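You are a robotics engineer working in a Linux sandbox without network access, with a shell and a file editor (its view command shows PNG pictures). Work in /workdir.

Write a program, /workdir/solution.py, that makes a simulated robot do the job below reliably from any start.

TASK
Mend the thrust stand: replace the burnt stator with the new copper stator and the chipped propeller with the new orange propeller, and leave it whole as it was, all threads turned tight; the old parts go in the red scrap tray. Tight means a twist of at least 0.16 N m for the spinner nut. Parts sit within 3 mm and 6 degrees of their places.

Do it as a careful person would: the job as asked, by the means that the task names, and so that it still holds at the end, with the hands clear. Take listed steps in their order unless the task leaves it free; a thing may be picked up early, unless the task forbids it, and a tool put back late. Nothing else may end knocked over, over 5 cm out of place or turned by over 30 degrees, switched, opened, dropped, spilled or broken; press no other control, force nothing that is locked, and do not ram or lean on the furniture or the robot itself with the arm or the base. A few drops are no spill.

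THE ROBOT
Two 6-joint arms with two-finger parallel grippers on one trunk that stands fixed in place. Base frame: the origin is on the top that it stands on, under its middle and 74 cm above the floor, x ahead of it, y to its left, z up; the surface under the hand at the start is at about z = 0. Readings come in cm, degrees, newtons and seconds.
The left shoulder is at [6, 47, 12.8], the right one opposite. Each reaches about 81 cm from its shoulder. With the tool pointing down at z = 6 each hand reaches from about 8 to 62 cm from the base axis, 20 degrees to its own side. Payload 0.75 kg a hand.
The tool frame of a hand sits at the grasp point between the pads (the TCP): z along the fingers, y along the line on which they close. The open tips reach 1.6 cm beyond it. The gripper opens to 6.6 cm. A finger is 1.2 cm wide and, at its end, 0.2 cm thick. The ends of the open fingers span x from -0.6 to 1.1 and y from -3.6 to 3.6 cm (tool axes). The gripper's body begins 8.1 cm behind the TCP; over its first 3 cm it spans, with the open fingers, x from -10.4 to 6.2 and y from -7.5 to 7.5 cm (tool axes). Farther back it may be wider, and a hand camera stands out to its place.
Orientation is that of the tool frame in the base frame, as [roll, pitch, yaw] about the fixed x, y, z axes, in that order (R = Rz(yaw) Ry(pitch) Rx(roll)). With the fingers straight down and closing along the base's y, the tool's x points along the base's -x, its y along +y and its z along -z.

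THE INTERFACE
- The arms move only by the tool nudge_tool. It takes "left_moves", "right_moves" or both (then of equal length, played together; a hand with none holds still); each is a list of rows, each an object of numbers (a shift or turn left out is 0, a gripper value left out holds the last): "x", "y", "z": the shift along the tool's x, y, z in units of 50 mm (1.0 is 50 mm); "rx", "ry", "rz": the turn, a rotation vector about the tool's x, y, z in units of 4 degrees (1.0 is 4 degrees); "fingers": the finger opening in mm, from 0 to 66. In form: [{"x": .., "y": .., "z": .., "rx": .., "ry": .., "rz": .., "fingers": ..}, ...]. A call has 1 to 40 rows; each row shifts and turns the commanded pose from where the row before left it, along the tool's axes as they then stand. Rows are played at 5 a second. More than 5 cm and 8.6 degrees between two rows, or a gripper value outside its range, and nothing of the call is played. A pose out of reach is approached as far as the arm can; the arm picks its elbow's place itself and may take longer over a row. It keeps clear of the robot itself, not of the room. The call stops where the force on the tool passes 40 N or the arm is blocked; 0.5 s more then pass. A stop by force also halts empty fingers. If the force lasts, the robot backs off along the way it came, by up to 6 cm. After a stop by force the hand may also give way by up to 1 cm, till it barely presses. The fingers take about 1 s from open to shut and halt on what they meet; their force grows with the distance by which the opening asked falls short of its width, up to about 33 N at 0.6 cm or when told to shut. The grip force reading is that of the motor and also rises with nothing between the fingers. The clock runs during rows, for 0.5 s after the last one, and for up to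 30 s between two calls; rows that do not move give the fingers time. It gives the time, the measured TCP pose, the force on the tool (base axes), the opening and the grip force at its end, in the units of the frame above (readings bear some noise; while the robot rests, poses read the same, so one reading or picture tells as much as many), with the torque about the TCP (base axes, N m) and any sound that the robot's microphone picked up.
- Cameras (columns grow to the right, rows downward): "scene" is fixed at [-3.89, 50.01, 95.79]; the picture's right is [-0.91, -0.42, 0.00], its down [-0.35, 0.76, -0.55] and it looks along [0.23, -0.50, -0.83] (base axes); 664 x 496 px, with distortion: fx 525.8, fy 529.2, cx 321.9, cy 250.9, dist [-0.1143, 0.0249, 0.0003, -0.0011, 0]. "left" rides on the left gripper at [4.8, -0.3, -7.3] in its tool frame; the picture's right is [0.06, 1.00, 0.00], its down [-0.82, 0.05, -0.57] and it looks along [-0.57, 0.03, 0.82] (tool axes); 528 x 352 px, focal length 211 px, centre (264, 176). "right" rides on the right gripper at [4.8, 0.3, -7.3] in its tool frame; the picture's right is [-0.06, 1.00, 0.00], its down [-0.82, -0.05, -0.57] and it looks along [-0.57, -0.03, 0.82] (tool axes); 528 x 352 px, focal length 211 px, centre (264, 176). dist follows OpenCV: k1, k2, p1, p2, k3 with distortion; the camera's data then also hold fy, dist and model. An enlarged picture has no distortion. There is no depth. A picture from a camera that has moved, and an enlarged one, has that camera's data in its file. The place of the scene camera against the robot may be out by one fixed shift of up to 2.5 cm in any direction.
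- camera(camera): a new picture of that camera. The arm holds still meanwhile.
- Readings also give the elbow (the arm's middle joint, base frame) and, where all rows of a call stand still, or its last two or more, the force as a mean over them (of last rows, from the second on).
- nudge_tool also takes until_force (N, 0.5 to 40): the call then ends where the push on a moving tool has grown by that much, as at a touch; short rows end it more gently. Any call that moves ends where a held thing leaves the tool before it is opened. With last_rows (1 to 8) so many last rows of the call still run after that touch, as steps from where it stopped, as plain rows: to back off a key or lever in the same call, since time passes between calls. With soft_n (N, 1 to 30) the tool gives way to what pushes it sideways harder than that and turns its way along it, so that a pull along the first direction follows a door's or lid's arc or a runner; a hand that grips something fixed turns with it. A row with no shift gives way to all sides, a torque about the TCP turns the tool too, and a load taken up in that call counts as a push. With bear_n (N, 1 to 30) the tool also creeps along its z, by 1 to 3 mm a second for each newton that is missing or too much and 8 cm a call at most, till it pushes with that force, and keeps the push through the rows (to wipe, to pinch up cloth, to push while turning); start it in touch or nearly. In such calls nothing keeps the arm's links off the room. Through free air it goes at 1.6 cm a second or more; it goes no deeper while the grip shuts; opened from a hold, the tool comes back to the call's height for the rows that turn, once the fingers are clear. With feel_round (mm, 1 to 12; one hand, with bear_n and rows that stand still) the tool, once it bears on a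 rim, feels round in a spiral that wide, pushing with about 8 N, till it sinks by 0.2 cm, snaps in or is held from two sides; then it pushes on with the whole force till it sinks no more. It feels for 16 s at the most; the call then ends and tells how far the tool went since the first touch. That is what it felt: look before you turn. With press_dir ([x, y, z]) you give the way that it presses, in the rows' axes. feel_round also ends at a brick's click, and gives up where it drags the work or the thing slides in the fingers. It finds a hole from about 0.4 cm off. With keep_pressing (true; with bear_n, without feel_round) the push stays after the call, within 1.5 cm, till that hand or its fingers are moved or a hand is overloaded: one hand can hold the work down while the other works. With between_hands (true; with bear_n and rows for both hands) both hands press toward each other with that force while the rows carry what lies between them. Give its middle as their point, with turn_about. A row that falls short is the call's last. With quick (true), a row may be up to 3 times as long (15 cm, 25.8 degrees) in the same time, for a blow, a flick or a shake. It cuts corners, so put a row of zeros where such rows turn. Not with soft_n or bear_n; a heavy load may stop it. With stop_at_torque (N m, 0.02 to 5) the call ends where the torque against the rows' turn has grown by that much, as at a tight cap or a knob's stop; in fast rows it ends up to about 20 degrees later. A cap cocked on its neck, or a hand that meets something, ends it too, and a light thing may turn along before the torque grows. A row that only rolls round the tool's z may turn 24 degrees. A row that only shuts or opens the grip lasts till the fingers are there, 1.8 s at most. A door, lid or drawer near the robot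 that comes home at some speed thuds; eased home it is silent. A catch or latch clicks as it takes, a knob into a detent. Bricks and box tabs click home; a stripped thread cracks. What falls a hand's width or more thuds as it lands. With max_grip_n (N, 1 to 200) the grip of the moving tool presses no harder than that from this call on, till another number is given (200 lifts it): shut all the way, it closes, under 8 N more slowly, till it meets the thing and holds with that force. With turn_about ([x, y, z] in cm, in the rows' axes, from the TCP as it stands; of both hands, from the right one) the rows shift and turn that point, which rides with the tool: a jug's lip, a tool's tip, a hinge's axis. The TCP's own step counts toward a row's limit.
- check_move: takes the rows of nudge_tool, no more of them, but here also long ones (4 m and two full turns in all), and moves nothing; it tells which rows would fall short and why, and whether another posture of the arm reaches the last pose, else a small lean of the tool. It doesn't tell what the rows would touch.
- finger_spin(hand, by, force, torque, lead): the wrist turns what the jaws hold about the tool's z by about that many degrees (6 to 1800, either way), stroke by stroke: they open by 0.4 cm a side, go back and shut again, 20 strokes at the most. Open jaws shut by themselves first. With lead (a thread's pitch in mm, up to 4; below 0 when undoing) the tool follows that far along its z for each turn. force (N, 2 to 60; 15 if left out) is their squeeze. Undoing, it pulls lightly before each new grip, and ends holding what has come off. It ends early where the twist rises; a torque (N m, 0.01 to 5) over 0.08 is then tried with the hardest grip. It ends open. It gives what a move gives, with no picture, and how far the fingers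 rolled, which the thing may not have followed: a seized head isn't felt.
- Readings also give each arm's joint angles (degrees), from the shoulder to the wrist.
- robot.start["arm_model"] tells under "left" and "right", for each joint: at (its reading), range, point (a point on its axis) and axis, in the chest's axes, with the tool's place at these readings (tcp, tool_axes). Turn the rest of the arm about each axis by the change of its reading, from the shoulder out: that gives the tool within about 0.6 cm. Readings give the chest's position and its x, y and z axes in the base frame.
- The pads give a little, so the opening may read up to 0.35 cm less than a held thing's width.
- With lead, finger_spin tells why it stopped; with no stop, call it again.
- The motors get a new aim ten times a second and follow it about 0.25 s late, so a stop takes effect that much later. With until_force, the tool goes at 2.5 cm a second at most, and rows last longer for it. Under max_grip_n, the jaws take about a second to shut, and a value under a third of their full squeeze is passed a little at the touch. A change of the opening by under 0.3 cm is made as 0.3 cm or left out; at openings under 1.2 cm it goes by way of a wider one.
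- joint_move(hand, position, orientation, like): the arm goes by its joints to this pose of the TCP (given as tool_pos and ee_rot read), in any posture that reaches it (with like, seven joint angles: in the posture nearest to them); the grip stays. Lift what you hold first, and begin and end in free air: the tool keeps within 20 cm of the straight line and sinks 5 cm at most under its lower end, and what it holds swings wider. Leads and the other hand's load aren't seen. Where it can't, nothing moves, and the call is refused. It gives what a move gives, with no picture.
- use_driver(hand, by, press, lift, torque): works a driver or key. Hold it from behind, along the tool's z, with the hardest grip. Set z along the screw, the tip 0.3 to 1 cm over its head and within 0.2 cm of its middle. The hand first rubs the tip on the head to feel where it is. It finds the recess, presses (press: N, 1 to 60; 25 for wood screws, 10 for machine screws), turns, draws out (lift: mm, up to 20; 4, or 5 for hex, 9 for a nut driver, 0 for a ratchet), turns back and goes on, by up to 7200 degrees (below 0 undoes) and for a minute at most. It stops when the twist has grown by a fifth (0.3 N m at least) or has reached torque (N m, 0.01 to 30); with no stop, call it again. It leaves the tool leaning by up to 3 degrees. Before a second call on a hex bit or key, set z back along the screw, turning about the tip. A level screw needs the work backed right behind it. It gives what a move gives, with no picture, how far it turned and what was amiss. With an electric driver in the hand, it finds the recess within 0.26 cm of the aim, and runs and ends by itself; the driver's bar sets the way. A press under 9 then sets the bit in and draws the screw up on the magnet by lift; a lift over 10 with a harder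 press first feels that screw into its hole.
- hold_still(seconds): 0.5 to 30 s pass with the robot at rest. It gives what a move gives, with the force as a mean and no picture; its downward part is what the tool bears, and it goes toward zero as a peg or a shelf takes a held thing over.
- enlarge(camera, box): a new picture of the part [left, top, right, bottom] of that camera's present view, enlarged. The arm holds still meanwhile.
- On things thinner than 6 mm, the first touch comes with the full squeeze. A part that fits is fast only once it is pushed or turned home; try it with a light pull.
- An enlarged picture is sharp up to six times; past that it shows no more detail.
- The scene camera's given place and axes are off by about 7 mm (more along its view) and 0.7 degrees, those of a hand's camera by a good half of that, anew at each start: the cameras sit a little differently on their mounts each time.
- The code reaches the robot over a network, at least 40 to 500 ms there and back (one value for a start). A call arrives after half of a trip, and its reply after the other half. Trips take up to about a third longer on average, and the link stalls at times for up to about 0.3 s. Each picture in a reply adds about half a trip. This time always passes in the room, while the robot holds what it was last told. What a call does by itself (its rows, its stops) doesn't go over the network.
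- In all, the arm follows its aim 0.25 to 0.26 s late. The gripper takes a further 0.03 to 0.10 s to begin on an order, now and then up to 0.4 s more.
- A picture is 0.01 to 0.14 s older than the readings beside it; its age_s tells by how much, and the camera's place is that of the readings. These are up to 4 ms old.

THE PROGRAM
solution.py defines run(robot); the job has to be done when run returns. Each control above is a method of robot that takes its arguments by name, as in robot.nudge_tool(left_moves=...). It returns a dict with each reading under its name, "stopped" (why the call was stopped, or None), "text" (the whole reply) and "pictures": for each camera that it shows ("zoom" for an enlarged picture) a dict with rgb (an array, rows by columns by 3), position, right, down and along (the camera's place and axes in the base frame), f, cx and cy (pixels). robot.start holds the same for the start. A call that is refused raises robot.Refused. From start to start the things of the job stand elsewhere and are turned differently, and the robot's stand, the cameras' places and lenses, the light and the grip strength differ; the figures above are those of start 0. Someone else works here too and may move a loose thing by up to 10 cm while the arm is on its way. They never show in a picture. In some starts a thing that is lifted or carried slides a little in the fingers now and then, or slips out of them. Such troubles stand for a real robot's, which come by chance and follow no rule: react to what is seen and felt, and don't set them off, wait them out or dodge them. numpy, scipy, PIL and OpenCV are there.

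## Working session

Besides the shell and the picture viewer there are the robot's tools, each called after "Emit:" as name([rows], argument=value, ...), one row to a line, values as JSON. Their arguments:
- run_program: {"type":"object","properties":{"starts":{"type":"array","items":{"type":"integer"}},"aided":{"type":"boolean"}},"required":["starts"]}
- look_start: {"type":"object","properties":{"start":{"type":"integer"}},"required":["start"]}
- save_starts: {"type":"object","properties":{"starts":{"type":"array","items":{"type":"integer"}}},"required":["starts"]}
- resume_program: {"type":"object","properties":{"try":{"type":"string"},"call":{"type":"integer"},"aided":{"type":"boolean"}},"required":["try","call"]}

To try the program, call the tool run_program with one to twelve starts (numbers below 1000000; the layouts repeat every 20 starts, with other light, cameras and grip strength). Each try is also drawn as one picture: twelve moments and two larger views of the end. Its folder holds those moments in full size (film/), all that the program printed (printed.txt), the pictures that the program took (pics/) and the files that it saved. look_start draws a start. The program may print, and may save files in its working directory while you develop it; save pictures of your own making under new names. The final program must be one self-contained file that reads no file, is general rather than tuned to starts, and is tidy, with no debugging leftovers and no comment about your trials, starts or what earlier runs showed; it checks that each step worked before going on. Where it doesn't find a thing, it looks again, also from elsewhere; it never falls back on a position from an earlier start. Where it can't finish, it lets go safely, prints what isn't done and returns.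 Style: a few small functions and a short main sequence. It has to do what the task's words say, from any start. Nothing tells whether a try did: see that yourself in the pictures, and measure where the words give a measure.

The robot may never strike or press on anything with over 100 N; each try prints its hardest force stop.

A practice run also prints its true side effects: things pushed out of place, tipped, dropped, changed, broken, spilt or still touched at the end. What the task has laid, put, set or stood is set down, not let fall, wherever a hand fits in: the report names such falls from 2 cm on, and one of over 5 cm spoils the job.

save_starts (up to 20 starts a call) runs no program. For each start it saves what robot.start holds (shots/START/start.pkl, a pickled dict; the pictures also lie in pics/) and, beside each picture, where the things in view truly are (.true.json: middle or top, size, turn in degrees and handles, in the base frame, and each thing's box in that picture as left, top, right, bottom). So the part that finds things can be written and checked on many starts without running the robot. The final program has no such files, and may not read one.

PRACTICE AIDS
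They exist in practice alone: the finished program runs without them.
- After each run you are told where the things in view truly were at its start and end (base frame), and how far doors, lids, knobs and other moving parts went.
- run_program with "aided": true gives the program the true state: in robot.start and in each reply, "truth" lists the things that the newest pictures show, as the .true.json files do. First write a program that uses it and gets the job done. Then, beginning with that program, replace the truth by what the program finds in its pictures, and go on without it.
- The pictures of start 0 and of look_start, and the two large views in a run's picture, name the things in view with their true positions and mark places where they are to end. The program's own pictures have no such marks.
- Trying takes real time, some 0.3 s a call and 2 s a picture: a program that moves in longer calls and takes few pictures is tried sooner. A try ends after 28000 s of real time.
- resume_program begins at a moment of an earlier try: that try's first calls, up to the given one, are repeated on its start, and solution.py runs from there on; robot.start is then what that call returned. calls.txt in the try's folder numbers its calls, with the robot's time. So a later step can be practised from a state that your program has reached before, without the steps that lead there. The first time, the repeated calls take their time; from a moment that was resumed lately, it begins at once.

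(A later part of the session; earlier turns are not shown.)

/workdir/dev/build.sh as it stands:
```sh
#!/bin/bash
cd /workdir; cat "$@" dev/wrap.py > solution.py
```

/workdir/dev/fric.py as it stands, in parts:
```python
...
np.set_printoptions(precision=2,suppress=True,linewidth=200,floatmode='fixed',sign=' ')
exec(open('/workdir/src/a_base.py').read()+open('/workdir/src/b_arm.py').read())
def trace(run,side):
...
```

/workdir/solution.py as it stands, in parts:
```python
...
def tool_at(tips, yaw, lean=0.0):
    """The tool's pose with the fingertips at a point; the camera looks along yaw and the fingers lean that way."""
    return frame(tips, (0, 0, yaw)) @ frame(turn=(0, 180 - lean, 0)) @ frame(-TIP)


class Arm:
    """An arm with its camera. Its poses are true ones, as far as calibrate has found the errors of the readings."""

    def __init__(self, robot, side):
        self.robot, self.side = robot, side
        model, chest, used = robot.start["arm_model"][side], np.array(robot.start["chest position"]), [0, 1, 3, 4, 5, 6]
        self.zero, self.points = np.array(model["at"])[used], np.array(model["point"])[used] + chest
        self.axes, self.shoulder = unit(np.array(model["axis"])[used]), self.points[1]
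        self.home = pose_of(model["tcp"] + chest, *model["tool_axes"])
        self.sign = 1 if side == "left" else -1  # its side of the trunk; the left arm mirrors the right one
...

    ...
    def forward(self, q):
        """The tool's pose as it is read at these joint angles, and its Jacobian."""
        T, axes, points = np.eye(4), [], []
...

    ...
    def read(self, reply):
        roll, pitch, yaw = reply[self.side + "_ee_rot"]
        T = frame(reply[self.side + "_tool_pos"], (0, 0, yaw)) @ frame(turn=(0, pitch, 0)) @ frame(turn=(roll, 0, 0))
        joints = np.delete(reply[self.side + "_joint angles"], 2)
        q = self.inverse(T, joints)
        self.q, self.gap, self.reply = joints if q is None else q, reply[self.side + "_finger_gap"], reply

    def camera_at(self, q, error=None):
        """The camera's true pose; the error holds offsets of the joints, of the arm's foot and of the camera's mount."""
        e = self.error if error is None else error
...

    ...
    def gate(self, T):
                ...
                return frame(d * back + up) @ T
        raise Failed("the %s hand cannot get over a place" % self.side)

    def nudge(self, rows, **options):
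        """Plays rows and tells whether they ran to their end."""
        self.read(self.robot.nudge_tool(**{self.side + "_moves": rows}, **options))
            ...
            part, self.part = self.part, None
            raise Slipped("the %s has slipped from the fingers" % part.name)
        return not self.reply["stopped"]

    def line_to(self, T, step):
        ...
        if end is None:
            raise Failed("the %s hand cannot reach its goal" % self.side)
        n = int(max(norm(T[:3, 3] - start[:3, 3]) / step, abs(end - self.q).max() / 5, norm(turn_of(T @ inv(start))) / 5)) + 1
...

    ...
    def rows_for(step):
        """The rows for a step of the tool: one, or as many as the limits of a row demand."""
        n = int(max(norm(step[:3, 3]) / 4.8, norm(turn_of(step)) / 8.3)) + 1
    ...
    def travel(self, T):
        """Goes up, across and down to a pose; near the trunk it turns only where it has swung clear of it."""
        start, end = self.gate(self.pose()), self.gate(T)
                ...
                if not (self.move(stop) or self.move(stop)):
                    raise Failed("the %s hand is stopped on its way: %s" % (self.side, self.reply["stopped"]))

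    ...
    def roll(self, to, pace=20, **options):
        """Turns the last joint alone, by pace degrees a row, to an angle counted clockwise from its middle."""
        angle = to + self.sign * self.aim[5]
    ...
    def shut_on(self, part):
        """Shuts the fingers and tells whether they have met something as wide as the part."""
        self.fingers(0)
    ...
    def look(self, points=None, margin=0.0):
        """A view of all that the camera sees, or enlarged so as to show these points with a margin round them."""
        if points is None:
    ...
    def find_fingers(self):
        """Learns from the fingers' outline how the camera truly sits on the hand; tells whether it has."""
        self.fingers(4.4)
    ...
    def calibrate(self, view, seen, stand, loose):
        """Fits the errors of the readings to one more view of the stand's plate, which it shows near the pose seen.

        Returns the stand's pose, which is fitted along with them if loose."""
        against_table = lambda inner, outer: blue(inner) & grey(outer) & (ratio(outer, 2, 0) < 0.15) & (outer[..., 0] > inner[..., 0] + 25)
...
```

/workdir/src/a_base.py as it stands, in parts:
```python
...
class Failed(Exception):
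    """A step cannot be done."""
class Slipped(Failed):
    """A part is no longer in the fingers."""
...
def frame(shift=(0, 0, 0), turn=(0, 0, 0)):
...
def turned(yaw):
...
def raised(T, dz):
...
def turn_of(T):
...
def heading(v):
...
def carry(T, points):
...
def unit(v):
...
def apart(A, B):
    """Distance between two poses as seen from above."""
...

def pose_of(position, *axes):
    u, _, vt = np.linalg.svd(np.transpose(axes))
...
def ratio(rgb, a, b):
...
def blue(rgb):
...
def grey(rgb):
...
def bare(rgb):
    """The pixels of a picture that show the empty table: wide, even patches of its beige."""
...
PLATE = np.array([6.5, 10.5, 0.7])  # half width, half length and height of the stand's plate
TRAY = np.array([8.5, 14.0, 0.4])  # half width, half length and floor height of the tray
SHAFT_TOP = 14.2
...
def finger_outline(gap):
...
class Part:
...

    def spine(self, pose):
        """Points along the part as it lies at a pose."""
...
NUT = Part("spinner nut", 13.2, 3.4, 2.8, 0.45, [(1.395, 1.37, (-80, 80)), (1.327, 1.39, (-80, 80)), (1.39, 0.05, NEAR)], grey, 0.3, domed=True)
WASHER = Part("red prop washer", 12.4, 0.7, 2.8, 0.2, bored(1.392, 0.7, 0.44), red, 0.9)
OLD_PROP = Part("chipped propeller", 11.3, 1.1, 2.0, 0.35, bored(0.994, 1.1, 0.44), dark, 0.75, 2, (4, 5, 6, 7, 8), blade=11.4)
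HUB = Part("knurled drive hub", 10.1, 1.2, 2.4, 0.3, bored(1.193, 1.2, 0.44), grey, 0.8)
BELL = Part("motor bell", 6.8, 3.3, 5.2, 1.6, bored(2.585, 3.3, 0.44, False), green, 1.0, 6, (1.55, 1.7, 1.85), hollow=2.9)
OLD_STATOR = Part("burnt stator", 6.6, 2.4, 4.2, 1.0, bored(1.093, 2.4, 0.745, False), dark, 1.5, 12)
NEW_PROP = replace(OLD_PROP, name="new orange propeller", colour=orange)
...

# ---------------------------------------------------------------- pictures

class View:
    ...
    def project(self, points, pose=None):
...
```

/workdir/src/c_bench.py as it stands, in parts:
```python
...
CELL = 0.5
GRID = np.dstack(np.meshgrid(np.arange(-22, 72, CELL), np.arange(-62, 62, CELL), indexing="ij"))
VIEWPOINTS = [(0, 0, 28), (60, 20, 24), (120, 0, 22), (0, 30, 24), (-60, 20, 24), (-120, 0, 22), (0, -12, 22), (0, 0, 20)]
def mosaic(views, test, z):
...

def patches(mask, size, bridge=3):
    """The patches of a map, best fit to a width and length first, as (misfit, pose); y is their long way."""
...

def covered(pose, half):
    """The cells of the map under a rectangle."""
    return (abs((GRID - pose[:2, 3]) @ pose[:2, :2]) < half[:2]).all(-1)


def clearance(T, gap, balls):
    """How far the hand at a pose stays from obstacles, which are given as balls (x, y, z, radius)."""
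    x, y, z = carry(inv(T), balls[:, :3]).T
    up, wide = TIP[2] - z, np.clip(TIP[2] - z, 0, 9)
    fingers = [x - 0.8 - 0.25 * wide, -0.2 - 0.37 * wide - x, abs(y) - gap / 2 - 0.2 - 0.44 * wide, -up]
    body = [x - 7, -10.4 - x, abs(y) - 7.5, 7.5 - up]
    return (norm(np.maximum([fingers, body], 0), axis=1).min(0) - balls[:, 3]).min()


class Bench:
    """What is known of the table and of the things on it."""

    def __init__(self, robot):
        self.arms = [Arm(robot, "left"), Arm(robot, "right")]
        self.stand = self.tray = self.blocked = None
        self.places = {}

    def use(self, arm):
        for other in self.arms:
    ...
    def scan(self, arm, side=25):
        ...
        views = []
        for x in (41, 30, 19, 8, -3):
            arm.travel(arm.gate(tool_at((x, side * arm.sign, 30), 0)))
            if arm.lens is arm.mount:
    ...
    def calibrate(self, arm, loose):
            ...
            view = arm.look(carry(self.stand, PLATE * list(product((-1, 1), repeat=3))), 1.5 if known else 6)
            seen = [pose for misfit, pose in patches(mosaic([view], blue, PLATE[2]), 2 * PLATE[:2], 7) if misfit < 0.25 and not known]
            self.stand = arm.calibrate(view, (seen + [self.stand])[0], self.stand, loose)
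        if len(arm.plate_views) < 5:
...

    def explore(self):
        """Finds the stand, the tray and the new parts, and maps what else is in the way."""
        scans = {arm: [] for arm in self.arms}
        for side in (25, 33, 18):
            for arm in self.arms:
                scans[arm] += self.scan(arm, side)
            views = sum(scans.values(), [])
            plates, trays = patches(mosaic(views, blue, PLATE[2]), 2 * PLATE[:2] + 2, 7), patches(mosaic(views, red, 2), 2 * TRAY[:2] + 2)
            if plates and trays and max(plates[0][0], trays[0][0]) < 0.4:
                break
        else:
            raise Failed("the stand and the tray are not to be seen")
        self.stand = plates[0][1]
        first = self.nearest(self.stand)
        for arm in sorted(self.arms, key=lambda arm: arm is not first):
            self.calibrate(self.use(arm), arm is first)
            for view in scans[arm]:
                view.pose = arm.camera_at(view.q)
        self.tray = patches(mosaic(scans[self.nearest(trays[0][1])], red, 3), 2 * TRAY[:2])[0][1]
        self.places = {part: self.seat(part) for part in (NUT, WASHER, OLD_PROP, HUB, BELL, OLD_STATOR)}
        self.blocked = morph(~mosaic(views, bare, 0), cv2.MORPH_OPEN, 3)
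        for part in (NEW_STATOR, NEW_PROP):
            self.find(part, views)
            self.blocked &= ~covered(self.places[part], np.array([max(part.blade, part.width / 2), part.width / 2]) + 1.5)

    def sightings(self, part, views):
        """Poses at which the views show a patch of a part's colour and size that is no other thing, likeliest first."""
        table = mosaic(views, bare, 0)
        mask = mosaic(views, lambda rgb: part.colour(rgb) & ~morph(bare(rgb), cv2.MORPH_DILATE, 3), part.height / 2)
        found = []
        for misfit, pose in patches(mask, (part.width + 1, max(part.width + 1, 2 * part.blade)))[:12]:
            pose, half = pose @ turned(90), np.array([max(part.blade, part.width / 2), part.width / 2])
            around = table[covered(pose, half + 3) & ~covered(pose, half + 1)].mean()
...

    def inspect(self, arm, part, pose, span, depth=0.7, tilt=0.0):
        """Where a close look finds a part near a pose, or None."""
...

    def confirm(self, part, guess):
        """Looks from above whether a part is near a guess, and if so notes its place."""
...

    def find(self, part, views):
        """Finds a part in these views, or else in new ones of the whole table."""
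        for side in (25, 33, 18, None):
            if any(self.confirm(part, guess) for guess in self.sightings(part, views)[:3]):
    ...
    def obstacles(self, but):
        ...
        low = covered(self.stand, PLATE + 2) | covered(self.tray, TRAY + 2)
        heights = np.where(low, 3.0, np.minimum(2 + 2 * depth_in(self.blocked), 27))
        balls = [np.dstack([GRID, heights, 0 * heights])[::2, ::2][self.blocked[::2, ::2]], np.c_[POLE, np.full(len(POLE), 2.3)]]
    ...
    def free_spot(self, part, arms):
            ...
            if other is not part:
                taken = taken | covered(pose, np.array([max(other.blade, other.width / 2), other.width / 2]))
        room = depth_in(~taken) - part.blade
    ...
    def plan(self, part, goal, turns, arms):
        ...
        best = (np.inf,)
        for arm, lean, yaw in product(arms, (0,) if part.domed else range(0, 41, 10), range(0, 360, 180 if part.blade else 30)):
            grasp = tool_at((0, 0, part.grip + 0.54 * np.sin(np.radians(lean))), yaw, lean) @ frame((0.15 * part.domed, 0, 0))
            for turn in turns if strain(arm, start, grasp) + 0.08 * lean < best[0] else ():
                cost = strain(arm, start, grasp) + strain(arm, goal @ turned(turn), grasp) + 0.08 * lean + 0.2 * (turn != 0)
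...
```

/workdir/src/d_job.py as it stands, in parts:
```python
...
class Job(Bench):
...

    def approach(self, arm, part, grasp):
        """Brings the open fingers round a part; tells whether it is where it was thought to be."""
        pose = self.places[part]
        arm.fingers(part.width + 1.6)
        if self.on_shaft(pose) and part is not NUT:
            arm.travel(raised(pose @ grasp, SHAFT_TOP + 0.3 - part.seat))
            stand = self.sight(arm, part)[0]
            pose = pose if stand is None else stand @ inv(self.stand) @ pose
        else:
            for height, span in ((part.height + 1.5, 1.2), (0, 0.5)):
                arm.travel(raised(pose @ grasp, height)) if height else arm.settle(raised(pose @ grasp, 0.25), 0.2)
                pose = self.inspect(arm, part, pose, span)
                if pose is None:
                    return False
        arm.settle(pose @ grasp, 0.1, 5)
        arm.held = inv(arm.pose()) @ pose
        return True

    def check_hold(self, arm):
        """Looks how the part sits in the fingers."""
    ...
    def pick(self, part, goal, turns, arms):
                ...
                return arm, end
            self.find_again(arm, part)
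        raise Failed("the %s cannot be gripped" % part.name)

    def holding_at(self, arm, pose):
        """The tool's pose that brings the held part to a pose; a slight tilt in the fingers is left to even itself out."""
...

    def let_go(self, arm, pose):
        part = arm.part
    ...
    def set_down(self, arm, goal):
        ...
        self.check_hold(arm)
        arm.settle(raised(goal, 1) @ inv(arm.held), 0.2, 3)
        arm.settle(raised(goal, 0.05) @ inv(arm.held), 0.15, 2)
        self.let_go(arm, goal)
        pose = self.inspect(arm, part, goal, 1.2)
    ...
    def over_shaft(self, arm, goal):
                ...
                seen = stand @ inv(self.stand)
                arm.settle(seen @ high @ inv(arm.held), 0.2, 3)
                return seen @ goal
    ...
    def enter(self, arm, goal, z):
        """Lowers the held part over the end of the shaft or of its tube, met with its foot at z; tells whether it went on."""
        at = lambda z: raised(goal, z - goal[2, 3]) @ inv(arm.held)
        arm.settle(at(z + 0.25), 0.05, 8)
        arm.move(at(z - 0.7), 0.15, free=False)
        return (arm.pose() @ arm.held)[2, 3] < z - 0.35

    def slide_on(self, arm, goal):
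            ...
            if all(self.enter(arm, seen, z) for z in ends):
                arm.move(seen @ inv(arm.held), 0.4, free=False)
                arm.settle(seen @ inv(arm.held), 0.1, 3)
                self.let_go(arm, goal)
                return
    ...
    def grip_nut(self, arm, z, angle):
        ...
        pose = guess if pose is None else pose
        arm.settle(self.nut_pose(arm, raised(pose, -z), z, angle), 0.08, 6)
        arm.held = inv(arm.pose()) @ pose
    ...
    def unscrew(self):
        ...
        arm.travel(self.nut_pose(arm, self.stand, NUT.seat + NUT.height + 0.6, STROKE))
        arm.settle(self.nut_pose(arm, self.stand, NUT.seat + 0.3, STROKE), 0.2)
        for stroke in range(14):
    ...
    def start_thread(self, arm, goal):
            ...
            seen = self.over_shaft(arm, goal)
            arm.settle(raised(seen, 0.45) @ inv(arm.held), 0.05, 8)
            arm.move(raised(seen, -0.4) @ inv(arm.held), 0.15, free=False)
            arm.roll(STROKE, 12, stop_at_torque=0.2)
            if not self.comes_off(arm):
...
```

View /tmp/m.png

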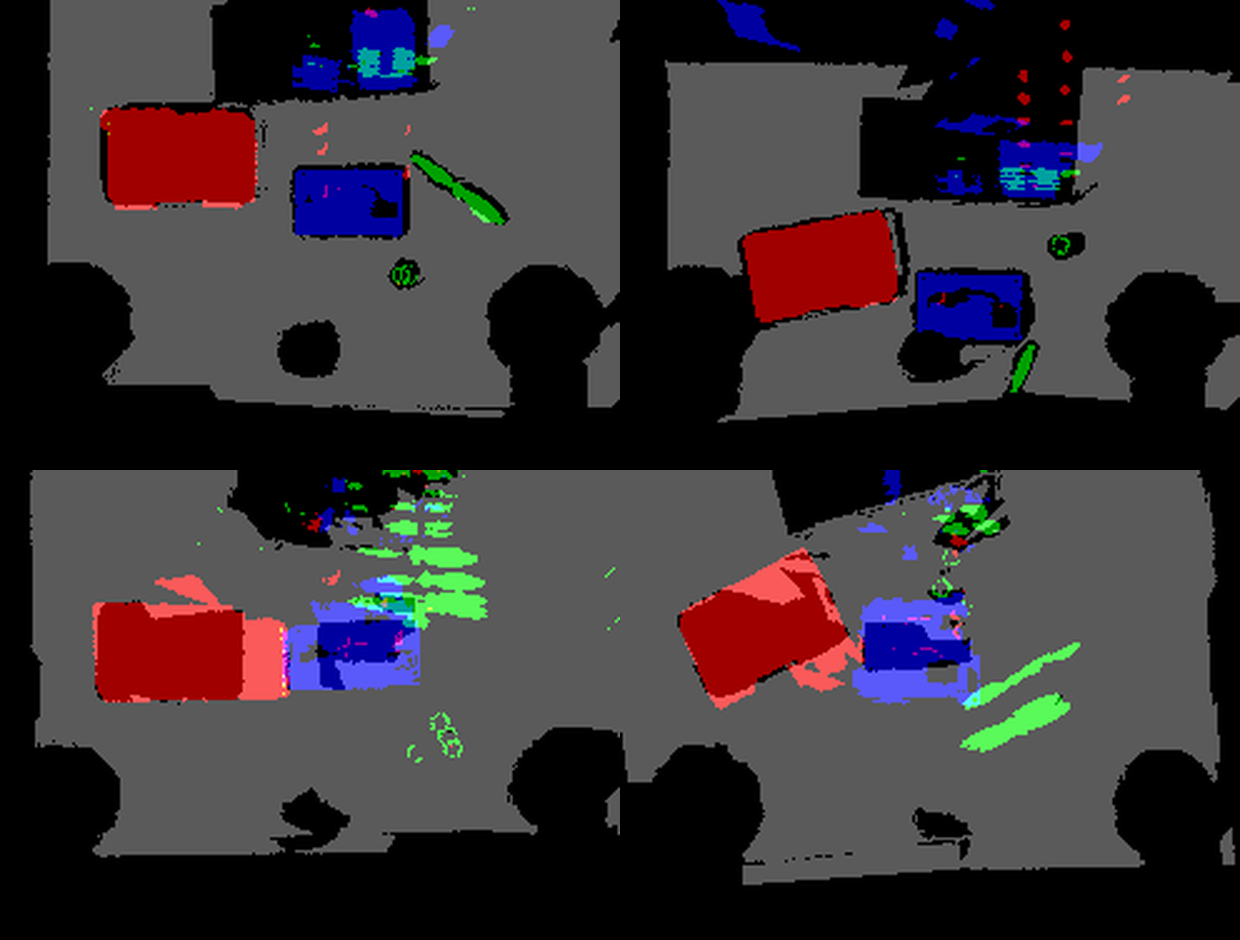

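```bash
cd /workdir; cat > src/b_arm.py <<'E'


# ---------------------------------------------------------------- the arms

TIP = np.array([0.25, 0.0, 1.65])  # the middle between the fingertips, in the tool frame
PLAY = np.array([0.13, 0.9, 0.4, 0.1, 0.17, 0.1])  # how far each joint trails its command
LOW, HIGH = np.array([-170, -70, 27, -120, 15, -168]), np.array([170, 66, 168, 120, 122, 168])
UPPER_ARM, UPRIGHT = 30.6, -11.3  # its length, and the shoulder's angle at which it stands straight up
CRUISE = 18.5  # height of the fingertips on their way
POLE = np.array([(4.5 - 0.33 * z, 0, z) for z in range(9, 60, 2)])  # the middle of the robot's trunk


def tool_at(tips, yaw, lean=0.0):
    """The tool's pose with the fingertips at a point; the camera looks along yaw and the fingers lean that way."""
    return frame(tips, (0, 0, yaw)) @ frame(turn=(0, 180 - lean, 0)) @ frame(-TIP)


def rows_for(step):
    """The rows for a step of the tool: one, or as many as the limits of a row demand."""
    n = int(max(norm(step[:3, 3]) / 4.8, norm(turn_of(step)) / 8.3)) + 1
    knots = [frame(step[:3, 3] * i / n, turn_of(step) * i / n) for i in range(n + 1)]
    steps = [inv(a) @ b for a, b in zip(knots, knots[1:])]
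    return [dict(zip(("x", "y", "z", "rx", "ry", "rz"), np.r_[s[:3, 3] / 5, turn_of(s) / 4].tolist())) for s in steps]


def stated_pose(picture):
    return pose_of(picture["position"], picture["right"], picture["down"], picture["along"])


class Arm:
    """An arm with its camera. Its poses are true ones, as far as calibrate has found the errors of the readings."""

    def __init__(self, robot, side):
        self.robot, self.side, self.sign = robot, side, 1 if side == "left" else -1
        model, chest, used = robot.start["arm_model"][side], np.array(robot.start["chest position"]), [0, 1, 3, 4, 5, 6]
        self.zero, self.points = np.array(model["at"])[used], np.array(model["point"])[used] + chest
        self.axes, self.shoulder = unit(np.array(model["axis"])[used]), self.points[1]
        self.home = pose_of(model["tcp"] + chest, *model["tool_axes"])
        self.bias, self.bias_equations = np.zeros(3), [np.c_[0.3 * np.eye(3), np.zeros(3)]]
        self.read(robot.start)
        self.aim, self.way = self.q, np.zeros(6)
        self.mount = self.lens = inv(self.forward(self.q)[0]) @ stated_pose(robot.start["pictures"][side])
        self.error, self.plate_views = np.zeros(15), []
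        self.elbow_room = 3.5  # how far the elbow may swing out sideways past the shoulder
        self.part = self.held = None  # the part in the fingers and its pose in the tool frame

    # kinematics

    def forward(self, q):
        """The tool's pose as it is read at these joint angles, and its Jacobian."""
        T, axes, points = np.eye(4), [], []
        for axis, point, angle in zip(self.axes, self.points, q - self.zero):
            axes.append(T[:3, :3] @ axis)
            points.append(carry(T, point))
            joint = frame(turn=axis * angle)
            joint[:3, 3] = point - joint[:3, :3] @ point
            T = T @ joint
        T = T @ self.home
        return T, np.vstack([np.radians(np.cross(axes, T[:3, 3] - points)).T, np.transpose(axes)])

    def inverse(self, T, q):
        for _ in range(25):
            now, J = self.forward(q)
            miss = np.r_[T[:3, 3] - now[:3, 3], turn_of(T @ inv(now))]
            if abs(miss).max() < 1e-3:
                return (q + 180) % 360 - 180
            step = np.linalg.solve(J.T @ J + 1e-5 * np.eye(6), J.T @ miss)
            q = q + step / max(1, abs(step[:5]).max() / 20)
        return None

    def swing(self, T):
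        """Maps the fixed shift between the readings of the tool and of its camera to its effect at a pose."""
        return np.eye(3) - T[:3, :3] @ self.home[:3, :3].T

    def read(self, reply):
        roll, pitch, yaw = reply[self.side + "_ee_rot"]
        T = frame(reply[self.side + "_tool_pos"], (0, 0, yaw)) @ frame(turn=(0, pitch, 0)) @ frame(turn=(roll, 0, 0))
        joints = np.delete(reply[self.side + "_joint angles"], 2)
        q = self.inverse(frame(self.swing(T) @ self.bias) @ T, joints)
        self.q, self.gap, self.reply = joints if q is None else q, reply[self.side + "_finger_gap"], reply

    def camera_at(self, q, error=None):
        """The camera's true pose; the error holds offsets of the joints, of the arm's foot and of the camera's mount."""
        e = self.error if error is None else error
        return frame(e[6:9]) @ self.forward(q + e[:6])[0] @ self.lens @ frame(e[9:12], e[12:])

    def pose(self, q=None):
        return self.camera_at(self.q if q is None else q) @ inv(self.lens)

    def joints_for(self, T, near=None):
        e = self.error
        if near is None:
            out = heading(T[:3, 3] - self.shoulder)
            near = np.array([-self.sign * out, 15, 80, 0, 85, self.sign * (heading(-T[:3, 0]) - out)])
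        q = self.inverse(frame(-e[6:9]) @ T @ self.lens @ inv(self.lens @ frame(e[9:12], e[12:])), near)
        return None if q is None else q - e[:6]

    def reach(self, T, swinging=False):
        """The joint angles for a pose, or None if it is out of reach; if swinging, the elbow needs room all round."""
        q = self.joints_for(T) if norm(carry(T, (0, 0, -20)) - self.shoulder) < 63 else None
        if q is None or (q < LOW).any() or (q > HIGH).any():
            return None
        behind = UPPER_ARM * np.sin(np.radians(UPRIGHT - q[1]))
        return q if behind * (1 if swinging else max(0, np.sin(np.radians(q[0])))) < self.elbow_room else None

    def gate(self, T):
        """A pose lifted to the height for travelling, and drawn in or pushed out as far as the reach demands."""
        tips = carry(T, TIP)
        back, up = unit((self.shoulder - tips) * [1, 1, 0]), [0, 0, max(0, CRUISE - tips[2])]
        for d in sorted(range(-24, 30), key=abs):
            if self.reach(frame(d * back + up) @ T, swinging=True) is not None:
                return frame(d * back + up) @ T
        raise Failed("the %s hand cannot get over a place" % self.side)

    def path_to(self, T, step):
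        """Joint angles along the way to a pose, which curves round the shoulder."""
        start, end = self.pose(), self.joints_for(T)
        if end is None:
            raise Failed("the %s hand cannot reach its goal" % self.side)
        n = int(max(norm(T[:3, 3] - start[:3, 3]) / step, abs(end - self.q).max() / 5, norm(turn_of(T @ inv(start))) / 5)) + 1
        a, b = (complex(*(P[:3, 3] - self.shoulder)[:2]) for P in (start, T))
        path = []
        for s in np.arange(1, n + 1) / n:
            q, out = self.q + s * (end - self.q), a * (b / a) ** s
            between = self.pose(q)
            between[:3, 3] = *(self.shoulder[:2] + [out.real, out.imag]), start[2, 3] + s * (T[2, 3] - start[2, 3])
            exact = self.joints_for(between, q)
            path.append(q if exact is None else np.clip(exact, LOW - 4, HIGH + 3))
        return path

    # motion

    def nudge(self, rows, **options):
        """Plays rows and tells whether they ran to their end."""
        for first in range(0, len(rows), 40):
            self.read(self.robot.nudge_tool(**{self.side + "_moves": rows[first:first + 40]}, **options))
            if self.reply["stopped"]:
                self.aim, self.way = self.q, np.zeros(6)
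            if self.part and self.gap < self.part.width - 0.6:
                part, self.part = self.part, None
                raise Slipped("the %s has slipped from the fingers" % part.name)
            if self.reply["stopped"]:
                return False
        return True

    def follow(self, path, free=True):
        """Leads each joint along a path by its play. Through free air, what it falls short is made up next time."""
        rows, last = [], self.q
        for q in path:
            moved = abs(q - last) > 0.02 + PLAY / 4
            self.way, last = np.where(moved, np.sign(q - last), self.way), np.where(moved, q, last)
            aim = q + PLAY * self.way
            rows += rows_for(inv(self.forward(self.aim)[0]) @ self.forward(aim)[0])
            self.aim = aim
        done = self.nudge(rows)
        if done and free:
            self.aim = self.aim - np.clip(path[-1] - self.q, -1, 1)
        return done

    def move(self, T, step=2.0, free=True):
        return self.follow(self.path_to(T, step), free)

    def rise(self, dz, step=1.0, free=True):
        return self.move(raised(self.pose(), dz), step, free)

    def settle(self, T, within=0.15, sideways=0.08):
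        """Comes down on a pose, the last bit slowly, and trims what is left sideways with the wrist alone."""
        for _ in range(5):
            over, off = (self.pose() - T)[2, 3], max(apart(self.pose(), T), angle_between(self.pose(), T) / 5)
            if abs(over) < within and off < 0.3:
                break
            if over < 0 or off > 0.5:
                self.move(raised(T, max(over, 1.2)), 1.0)
            if not 0 < over < 0.8 or off > 0.5:
                self.move(raised(T, 0.5), 0.5)
            self.move(T, 0.1)
        for _ in range(5):
            miss = (carry(T, TIP) - carry(self.pose(), TIP))[:2]
            if norm(miss) < sideways:
                break
            turn = np.clip(0.8 * np.linalg.solve(self.forward(self.q)[1][:2, 3:5], miss), -0.7, 0.7)
            self.follow([self.q + s * np.r_[0, 0, 0, turn, 0] for s in (0.5, 1)])

    def travel(self, T):
        """Goes up, across and down to a pose; near the trunk it turns only where it has swung clear of it."""
        stops = [T]
        if apart(self.pose(), T) > 1.5 or angle_between(self.pose(), T) > 10:
            start, end = self.gate(self.pose()), self.gate(T)
            stops, line = [start, end, T], np.linspace(start[:3, 3], end[:3, 3], 21)
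            away = (line - POLE[5]) * [1, 1, 0]
            if norm(away, axis=1).min() < 18 and (apart(start, end) > 8 or angle_between(start, end) > 30):
                via = line[10] + unit(away[10]) * max(0, 22 - norm(away[10]))
                stops[1:1] = [self.gate(frame(via - S[:3, 3]) @ S) for S in (start, end)]
        for stop in stops:
            if norm((self.pose() - stop)[:3, 3]) > 0.7 or angle_between(self.pose(), stop) > 3:
                if not (self.move(stop) or self.move(stop)):
                    raise Failed("the %s hand is stopped on its way: %s" % (self.side, self.reply["stopped"]))

    def park(self):
        T = self.gate(tool_at((32, 38 * self.sign, 24), 0))
        if apart(self.pose(), T) > 3:
            self.travel(T)

    def roll(self, to, pace=20, **options):
        """Turns the last joint alone, by pace degrees a row, to an angle counted clockwise from its middle."""
        angle = to + self.sign * self.aim[5]
        n = int(abs(angle) / pace) + 1
        self.aim = np.r_[self.aim[:5], -self.sign * to]
        return self.nudge([{"rz": float(angle / n / 4)}] * n, **options)

    def fingers(self, gap):
        self.part = None
        rows = [{"fingers": float(np.clip(10 * gap, 0, 66))}, {}]
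        if not self.nudge(rows):
            self.nudge(rows)

    def shut_on(self, part):
        """Shuts the fingers and tells whether they have met something as wide as the part."""
        self.fingers(0)
        self.part = part if -0.5 < self.gap - part.width < 0.05 else None
        return self.part is part

    # sight

    def look(self, points=None, margin=0.0):
        """A view of all that the camera sees, or enlarged so as to show these points with a margin round them."""
        if points is None:
            picture = self.robot.camera(camera=self.side)["pictures"][self.side]
        else:
            whole = View(self.robot.start["pictures"][self.side], self.q, self.camera_at(self.q))
            size = np.array(whole.rgb.shape[1::-1])
            uv = np.clip(whole.project(points), 0, size)
            pad = margin * whole.f / max(3, carry(inv(whole.pose), points)[:, 2].mean())
            half = size * np.clip(((np.ptp(uv, axis=0) / 2 + pad) / size).max(), 1 / 12, 1 / 2)
            middle = np.clip((uv.min(0) + uv.max(0)) / 2, half, size - half)
            box = np.r_[middle - half, middle + half].round().astype(int).tolist()
            picture = self.robot.enlarge(camera=self.side, box=box)["pictures"]["zoom"]
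        T = stated_pose(picture) @ inv(self.mount)
        self.bias_equations.append(np.c_[self.swing(T), T[:3, 3] - self.reply[self.side + "_tool_pos"]])
        equations = np.vstack(self.bias_equations)
        self.bias = np.linalg.lstsq(equations[:, :3], equations[:, 3], rcond=None)[0]
        q = self.inverse(T, self.q)
        self.q = self.q if q is None else q
        return View(picture, self.q, self.camera_at(self.q))

    def look_at(self, part, pose, margin):
        return self.look(carry(pose, part.outline(carry(inv(pose), self.camera_at(self.q)[:3, 3]))[0]), margin)

    def find_fingers(self):
        """Learns from the fingers' outline how the camera truly sits on the hand; tells whether it has."""
        self.fingers(4.4)
        outline, lens = finger_outline(self.gap), self.mount
        against_light = lambda inner, outer: (inner.max(-1) < 90) & (outer.max(-1) > inner.max(-1) + 35)
        for margin in (5, 1):
            view = self.look(carry(self.camera_at(self.q) @ inv(lens), outline[0]), margin)
            lens, edges = view.fit_camera(lens, lambda eye: outline, against_light, np.repeat([0.5, 0.15], 3))
        self.lens = self.lens if edges is None else lens
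        self.fingers(6.6)
        return edges is not None

    def calibrate(self, view, seen, stand, loose):
        """Fits the errors of the readings to one more view of the stand's plate, which it shows near the pose seen.

        Returns the stand's pose, which is fitted along with them if loose."""
        against_table = lambda inner, outer: blue(inner) & grey(outer) & (ratio(outer, 2, 0) < 0.15) & (outer[..., 0] > inner[..., 0] + 25)
        edges = view.fit_camera(inv(seen) @ view.pose, plate_outline, against_table, np.repeat([1.0, 3.0], 3))[1]
        if edges is None:
            return stand
        self.plate_views.append((view, edges))
        spread = np.r_[1 if loose else 2, 1, 1, 3, 3, 3, [0.5 if loose else 2] * 2, 1, [0.15] * 3, [0.3] * 3, [10 if loose else 1e-3] * 3]
        moved = lambda x: stand @ frame((*x[15:17], 0), (0, 0, x[17]))
        misfit = lambda x: np.concatenate([v.misfit(e, inv(moved(x)) @ self.camera_at(v.q, x[:15])) for v, e in self.plate_views] + [x / spread])
        x = least_squares(misfit, np.r_[self.error, 0, 0, 0], loss="soft_l1", x_scale=spread, max_nfev=25).x
        self.error = x[:15]
        return moved(x)
E
python3 - <<'E'
s=open('src/a_base.py').read()
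s=s.replace('''def pose_of(''','''def angle_between(A, B):
    return norm(turn_of(A @ inv(B)))


def pose_of(''')
s=s.replace('''    def spine(self, pose):''','''    @property
    def half(self):
        """Half its extent along its x and y."""
        return np.array([max(self.blade, self.width / 2), self.width / 2])

    def spine(self, pose):''')
open('src/a_base.py','w').write(s)

s=open('src/c_bench.py').read()
s=s.replace('np.arange(-22, 72, CELL), np.arange(-62, 62, CELL)','np.arange(-30, 72, CELL), np.arange(-72, 72, CELL)')
a=s.index('def patches('); b=s.index('def clearance(')
s=s[:a]+'''def covered(pose, half):
    """The cells of the map under a rectangle."""
    return (abs((GRID - pose[:2, 3]) @ pose[:2, :2]) < half[:2]).all(-1)


def patches(views, colour, z, half, bridge=3):
    """The patches of a colour as (misfit, pose), first those that are of the given size and have bare table round them."""
    table = mosaic(views, bare, 0)
    mask = mosaic(views, lambda rgb: colour(rgb) & ~morph(bare(rgb), cv2.MORPH_DILATE, 3), z)
    count, labels = cv2.connectedComponents(morph(mask, cv2.MORPH_DILATE, bridge).astype(np.uint8))
    found = []
    for i in range(1, count):
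        middle, sides, angle = cv2.minAreaRect(GRID[mask & (labels == i)].astype(np.float32))
        misfit = norm(np.log((np.sort(sides) + CELL) / np.sort(2 * half[:2] + CELL)))
        if misfit < 1:
            across = (sides[0] > sides[1]) != (half[0] > half[1])
            pose = frame((*middle, 0), (0, 0, (angle + 90 * across + 90) % 180 - 90))
            around = table[covered(pose, half + 4) & ~covered(pose, half + 1.5)].mean()
            found.append((misfit + 1 - around, pose))
    return sorted(found, key=lambda patch: patch[0])


'''+s[b:]
s=s.replace('''        for x in (41, 30, 19, 8, -3):
            arm.travel(arm.gate(tool_at((x, side * arm.sign, 30), 0)))''','''        for x, lean in ((41, 0), (30, 0), (19, 0), (8, 0), (-3, 0), (-3, -20)):
            arm.travel(arm.gate(tool_at((x, side * arm.sign, 30), 0, lean)))''')
s=s.replace('''            seen = [pose for misfit, pose in patches(mosaic([view], blue, PLATE[2]), 2 * PLATE[:2], 7) if misfit < 0.25 and not known]
''','''            seen = [] if known else [pose for misfit, pose in patches([view], blue, PLATE[2], PLATE, 7) if misfit < 0.8]
''')
a=s.index('    def explore('); b=s.index('    def inspect(')
s=s[:a]+'''    def explore(self):
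        """Finds the stand, the tray and the new parts, and maps what else is in the way."""
        for side in (25, 18, 31):
            scans = {arm: self.scan(arm, side) for arm in self.arms}
            plates = sorted((patch for views in scans.values() for patch in patches(views, blue, PLATE[2], PLATE, 7)), key=lambda patch: patch[0])
            if plates and plates[0][0] < 0.7:
                break
        else:
            raise Failed("the stand is not to be seen")
        self.stand = plates[0][1]
        first = self.nearest(self.stand)
        for arm in sorted(self.arms, key=lambda arm: arm is not first):
            self.calibrate(self.use(arm), arm is first)
            for view in scans[arm]:
                view.pose = arm.camera_at(view.q)
        views = sum(scans.values(), [])
        self.blocked = morph(~mosaic(views, bare, 0), cv2.MORPH_OPEN, 3)
        for arm in self.arms:
            edge = np.percentile(arm.sign * GRID[~self.blocked][:, 1], 99.5)
            arm.elbow_room = max(arm.elbow_room, edge - abs(arm.shoulder[1]) - 7)
        self.tray = patches(views, red, 3, TRAY)[0][1]
        self.places = {part: self.seat(part) for part in (NUT, WASHER, OLD_PROP, HUB, BELL, OLD_STATOR)}
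        for part in (NEW_STATOR, NEW_PROP):
            self.find(part, views)
            self.blocked &= ~covered(self.places[part], part.half + 1.5)

    def sightings(self, part, views):
        """Poses at which the views show a patch of a part's colour and size that is no other thing, likeliest first."""
        found = [pose for _, pose in patches(views, part.colour, part.height / 2, part.half + 0.2)]
        return [pose for pose in found if all(apart(pose, place) > 2 for other, place in self.places.items() if other is not part)]

'''+s[b:]
a=s.index('    def confirm('); b=s.index('    def find(')
s=s[:a]+'''    def overlook(self, arm, pose, height):
        """Takes the camera over a pose, with the pose's x across the picture."""
        out = heading(pose[:3, 3] - arm.shoulder)
        yaw = out + (heading(pose[:3, 0]) - out) % 180 - 90
        arm.travel(arm.gate(tool_at(pose[:3, 3] + [0, 0, height], yaw)))

    def confirm(self, part, guess):
        """Looks from above whether a part is near a guess, and if so notes its place."""
        arm = self.use(self.nearest(guess))
        arm.fingers(6.6)
        for _ in range(3):
            self.overlook(arm, guess if part.blade else frame(guess[:3, 3]) @ turned(90 + heading(guess[:3, 3] - arm.shoulder)), CRUISE)
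            last, guess = guess, min(self.sightings(part, [arm.look()]), key=lambda pose: apart(pose, guess), default=guess)
            if apart(last, guess) < 2:
                break
        pose = self.inspect(arm, part, guess, 1.6)
        if pose is not None:
            self.places[part] = pose
        return pose is not None

'''+s[b:]
s=s.replace("for side in (25, 33, 18, None):","for side in (25, 18, 31, None):")
s=s.replace("np.minimum(2 + 2 * depth_in(self.blocked), 27))","np.minimum(1 + 3 * depth_in(self.blocked), 30))")
s=s.replace("covered(pose, np.array([max(other.blade, other.width / 2), other.width / 2]))","covered(pose, other.half)")
s=s.replace("(0,) if part.domed else range(0, 41, 10)","(0,) if part.domed else (0, 10, -10, 20, -20, 30, 40)")
s=s.replace("0.54 * np.sin(np.radians(lean))","0.54 * np.sin(np.radians(abs(lean)))").replace("0.08 * lean","0.08 * abs(lean)")
open('src/c_bench.py','w').write(s)

s=open('src/d_job.py').read()
a=s.index('    def approach('); b=s.index('    def check_hold(')
s=s[:a]+'''    def approach(self, arm, part, grasp):
        """Brings the open fingers round a part; tells whether it is where it was thought to be."""
        pose = self.places[part]
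        arm.fingers(part.width + 1.6)
        if self.on_shaft(pose):
            arm.travel(raised(pose @ grasp, SHAFT_TOP + 0.3 - part.seat))
            stand = self.sight(arm, part)[0]
            pose = pose if stand is None else stand @ inv(self.stand) @ pose
        else:
            for height, span in ((part.height + 1.5, 1.2), (0.6, 0.5)):
                arm.travel(raised(pose @ grasp, height))
                pose = self.inspect(arm, part, pose, span)
                if pose is None:
                    return False
        arm.settle(pose @ grasp)
        arm.held = inv(arm.pose()) @ pose
        return True

'''+s[b:]
a=s.index('    def holding_at('); b=s.index('    def let_go(')
s=s[:a]+s[b:]
s=s.replace('''            self.find_again(arm, part)
        raise Failed("the %s cannot be gripped"''','''            if not self.on_shaft(self.places[part]):
                self.find_again(arm, part)
        raise Failed("the %s cannot be gripped"''')
s=s.replace('''        arm.settle(raised(goal, 1) @ inv(arm.held), 0.2, 3)
        arm.settle(raised(goal, 0.05) @ inv(arm.held), 0.15, 2)
''','''        arm.settle(raised(goal, 0.1) @ inv(arm.held), 0.2, 0.5)
''')
s=s.replace("arm.settle(seen @ high @ inv(arm.held), 0.2, 3)","arm.move(seen @ high @ inv(arm.held), 0.7)")
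s=s.replace('''        at = lambda z: raised(goal, z - goal[2, 3]) @ inv(arm.held)
        arm.settle(at(z + 0.25), 0.05, 8)
        arm.move(at(z - 0.7), 0.15, free=False)
''','''        arm.settle(raised(goal, z + 0.3 - goal[2, 3]) @ inv(arm.held), 0.2, 0.05)
        arm.rise(z - 0.7 - (arm.pose() @ arm.held)[2, 3], 0.12, free=False)
''')
s=s.replace('''                arm.move(seen @ inv(arm.held), 0.4, free=False)
                arm.settle(seen @ inv(arm.held), 0.1, 3)
''','''                arm.move(raised(seen, 0.4) @ inv(arm.held), 0.4, free=False)
                arm.move(raised(seen, -0.1) @ inv(arm.held), 0.1, free=False)
''')
s=s.replace("arm.settle(self.nut_pose(arm, raised(pose, -z), z, angle), 0.08, 6)","arm.settle(self.nut_pose(arm, raised(pose, -z), z, angle), 0.25)")
s=s.replace("arm.settle(self.nut_pose(arm, self.stand, NUT.seat + 0.3, STROKE), 0.2)","arm.move(self.nut_pose(arm, self.stand, NUT.seat + 0.6, STROKE), 1.0)")
s=s.replace('''            arm.settle(raised(seen, 0.45) @ inv(arm.held), 0.05, 8)
            arm.move(raised(seen, -0.4) @ inv(arm.held), 0.15, free=False)
''','''            self.enter(arm, seen, SHAFT_TOP)
''')
open('src/d_job.py','w').write(s)
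E
sed -i "s/^_trace(Arm, 'settle'.*/_trace(Arm, 'settle', extra=lambda s, r, T, *a: 'miss %s tilt %.1f F %s' % ((s.pose() @ frame(TIP) - T @ frame(TIP))[:3, 3], angle_between(s.pose(), T), s.reply[s.side + '_force']))/" dev/debug.py
cat > dev/mk.sh <<'E'
#!/bin/bash
cd /workdir; dev/build.sh src/a_base.py src/b_arm.py src/c_bench.py src/d_job.py dev/debug.py "$@"; python3 -c "import runpy; runpy.run_path('solution.py')"
E
chmod +x dev/mk.sh; dev/mk.sh; python3 -m pyflakes solution.py 2>&1 | head
```

```text
python3.13: No module named pyflakes
```

Emit:
run_program(starts=[0,4,12,7], aided=true)

```text
start 0: the program ran to its end; ended at 1060 s after 569 calls; force stops 0; side effects: none; picture: runs/012_start0/film.png
truly, at the start (base frame, cm): new copper stator middle [15.0, -18.6, 1.2], turned 33.0 degrees; motor bell middle [30.0, -8.0, 8.5], turned -90.0 degrees; knurled drive hub middle [30.0, -8.0, 10.7], turned -90.0 degrees; new orange propeller middle [32.9, -29.7, 0.6], turned -126.0 degrees; red prop washer middle [30.0, -8.0, 12.8], turned -90.0 degrees; spinner nut middle [30.0, -8.0, 14.9], turned -90.0 degrees; burnt stator middle [30.0, -8.0, 7.8], turned -90.0 degrees; chipped propeller middle [30.0, -8.0, 11.9], turned -90.0 degrees; red scrap tray top [38.4, 26.3, 0.4], turned -89.0 degrees; red scrap tray middle [38.4, 26.3, 1.5], turned -89.0 degrees; thrust stand leaflet middle [60.5, -1.8, 13.3], turned -87.0 degrees
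truly, at the end (base frame, cm): new copper stator middle [30.0, -8.0, 7.8], turned 120.0 degrees; motor bell middle [30.0, -8.0, 8.5], turned -90.0 degrees; knurled drive hub middle [30.0, -8.0, 10.7], turned -86.0 degrees; new orange propeller middle [30.0, -8.0, 11.9], turned -91.0 degrees; red prop washer middle [30.0, -8.0, 12.8], turned -90.0 degrees; spinner nut middle [30.0, -8.0, 14.9], turned 4.0 degrees; burnt stator middle [39.8, 24.7, 1.6], turned 1.0 degrees; chipped propeller middle [34.1, 24.7, 1.0], turned -89.0 degrees; red scrap tray top [38.4, 26.3, 0.4], turned -89.0 degrees; red scrap tray middle [38.4, 26.3, 1.5], turned -89.0 degrees
   [call 565 nudge_tool stopped: stopped in row 10 (right hand): the torque grew by the amount asked; the commanded pose is now the measured one]

start 4: the program ran to its end; ended at 511 s after 248 calls; force stops 0; side effects: none; picture: runs/012_start4/film.png
truly, at the start (base frame, cm): new copper stator middle [22.1, -26.0, 1.2], turned 6.0 degrees; motor bell middle [10.0, -8.0, 8.5], turned -90.0 degrees; knurled drive hub middle [10.0, -8.0, 10.7], turned -90.0 degrees; new orange propeller middle [-7.6, -16.7, 0.6], turned 159.0 degrees; red prop washer middle [10.0, -8.0, 12.8], turned -90.0 degrees; spinner nut middle [10.0, -8.0, 14.9], turned -90.0 degrees; chipped propeller middle [10.0, -8.0, 11.9], turned -90.0 degrees; red scrap tray top [17.4, 22.1, 0.4], turned -79.0 degrees; thrust stand leaflet middle [40.9, -7.1, 13.3], turned -91.0 degrees; red scrap tray middle [17.4, 22.1, 1.5], turned -79.0 degrees
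truly, at the end (base frame, cm): new copper stator middle [22.1, -26.0, 1.2], turned 6.0 degrees; motor bell middle [10.0, -8.0, 8.5], turned -90.0 degrees; knurled drive hub middle [10.0, -7.9, 10.7], turned -90.0 degrees; new orange propeller middle [-7.6, -16.7, 0.6], turned 159.0 degrees; red prop washer middle [-13.2, -5.5, 0.4], turned 180.0 degrees; spinner nut middle [24.1, -7.7, 1.7], turned -32.0 degrees; chipped propeller middle [10.0, -7.9, 11.9], turned -90.0 degrees; red scrap tray top [17.4, 22.1, 0.4], turned -79.0 degrees; red scrap tray middle [17.4, 22.1, 1.5], turned -79.0 degrees
Not done: the right hand cannot get over a place
Traceback (most recent call last):
  File "solution.py", line 1122, in run
    try: _run(L)
         ~~~~^^^
  File "solution.py", line 1045, in run
    arm.park()
    ~~~~~~~~^^
  File "solution.py", line 517, in park
    self.travel(T)
    ~~~~~~~~~~~^^^
  File "solution.py", line 508, in travel
    stops[1:1] = [self.gate(frame(via - S[:3, 3]) @ S) for S in (start, end)]
                  ~~~~~~~~~^^^^^^^^^^^^^^^^^^^^^^^^^^^
  File "solution.py", line 428, in gate
    raise Failed("the %s hand cannot get over a place" % self.side)
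<run_path>.Failed: the right hand cannot get over a place

start 12: the program ran to its end; ended at 1065 s after 666 calls; force stops 0; side effects: none; picture: runs/012_start12/film.png
truly, at the start (base frame, cm): new copper stator middle [49.0, -5.1, 1.2], turned 56.0 degrees; motor bell middle [35.0, 2.0, 8.5], turned -90.0 degrees; knurled drive hub middle [35.0, 2.0, 10.7], turned -90.0 degrees; new orange propeller middle [23.6, -17.2, 0.6], turned -65.0 degrees; red prop washer middle [35.0, 2.0, 12.8], turned -90.0 degrees; spinner nut middle [35.0, 2.0, 14.9], turned -90.0 degrees; burnt stator middle [35.0, 2.0, 7.8], turned -90.0 degrees; chipped propeller middle [35.0, 2.0, 11.9], turned -90.0 degrees; red scrap tray top [38.8, 32.3, 0.4], turned -71.0 degrees; red scrap tray middle [38.8, 32.3, 1.5], turned -71.0 degrees
truly, at the end (base frame, cm): new copper stator middle [35.0, 2.0, 7.8], turned 90.0 degrees; motor bell middle [35.0, 2.0, 8.5], turned -90.0 degrees; knurled drive hub middle [35.0, 2.0, 10.7], turned -89.0 degrees; new orange propeller middle [35.0, 2.0, 11.9], turned 89.0 degrees; red prop washer middle [35.0, 1.9, 12.8], turned 11.0 degrees; spinner nut middle [35.0, 2.0, 14.9], turned 103.0 degrees; burnt stator middle [40.0, 31.5, 1.6], turned 17.0 degrees; chipped propeller middle [34.9, 29.5, 1.0], turned -64.0 degrees; red scrap tray top [38.8, 32.3, 0.4], turned -71.0 degrees; red scrap tray middle [38.8, 32.3, 1.5], turned -71.0 degrees
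   [call 662 nudge_tool stopped: stopped in row 8 (left hand): the torque grew by the amount asked; the commanded pose is now the measured one]

start 7: the program ran to its end; ended at 1083 s after 553 calls; force stops 0; side effects: none; picture: runs/012_start7/film.png
truly, at the start (base frame, cm): new copper stator middle [14.3, -24.5, 1.2], turned 68.0 degrees; motor bell middle [35.0, -8.0, 8.5], turned -90.0 degrees; knurled drive hub middle [35.0, -8.0, 10.7], turned -90.0 degrees; new orange propeller middle [44.9, -20.8, 0.6], turned 80.0 degrees; red prop washer middle [35.0, -8.0, 12.8], turned -90.0 degrees; spinner nut middle [35.0, -8.0, 14.9], turned -90.0 degrees; burnt stator middle [35.0, -8.0, 7.8], turned -90.0 degrees; chipped propeller middle [35.0, -8.0, 11.9], turned -90.0 degrees; red scrap tray top [35.3, 26.2, 0.4], turned -89.0 degrees; red scrap tray middle [35.3, 26.2, 1.5], turned -89.0 degrees
truly, at the end (base frame, cm): new copper stator middle [35.0, -8.0, 7.8], turned 60.0 degrees; motor bell middle [35.1, -8.0, 8.5], turned -89.0 degrees; knurled drive hub middle [35.0, -8.0, 10.7], turned -89.0 degrees; new orange propeller middle [35.0, -8.0, 11.9], turned 90.0 degrees; red prop washer middle [35.0, -7.9, 12.8], turned -67.0 degrees; spinner nut middle [35.0, -8.0, 14.9], turned 138.0 degrees; burnt stator middle [31.9, 24.8, 1.6], turned -3.0 degrees; chipped propeller middle [37.2, 24.8, 1.0], turned -90.0 degrees; red scrap tray top [35.3, 26.2, 0.4], turned -89.0 degrees; red scrap tray middle [35.3, 26.2, 1.5], turned -89.0 degrees
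   [call 549 nudge_tool stopped: stopped in row 14 (right hand): the torque grew by the amount asked; the commanded pose is now the measured one]
```

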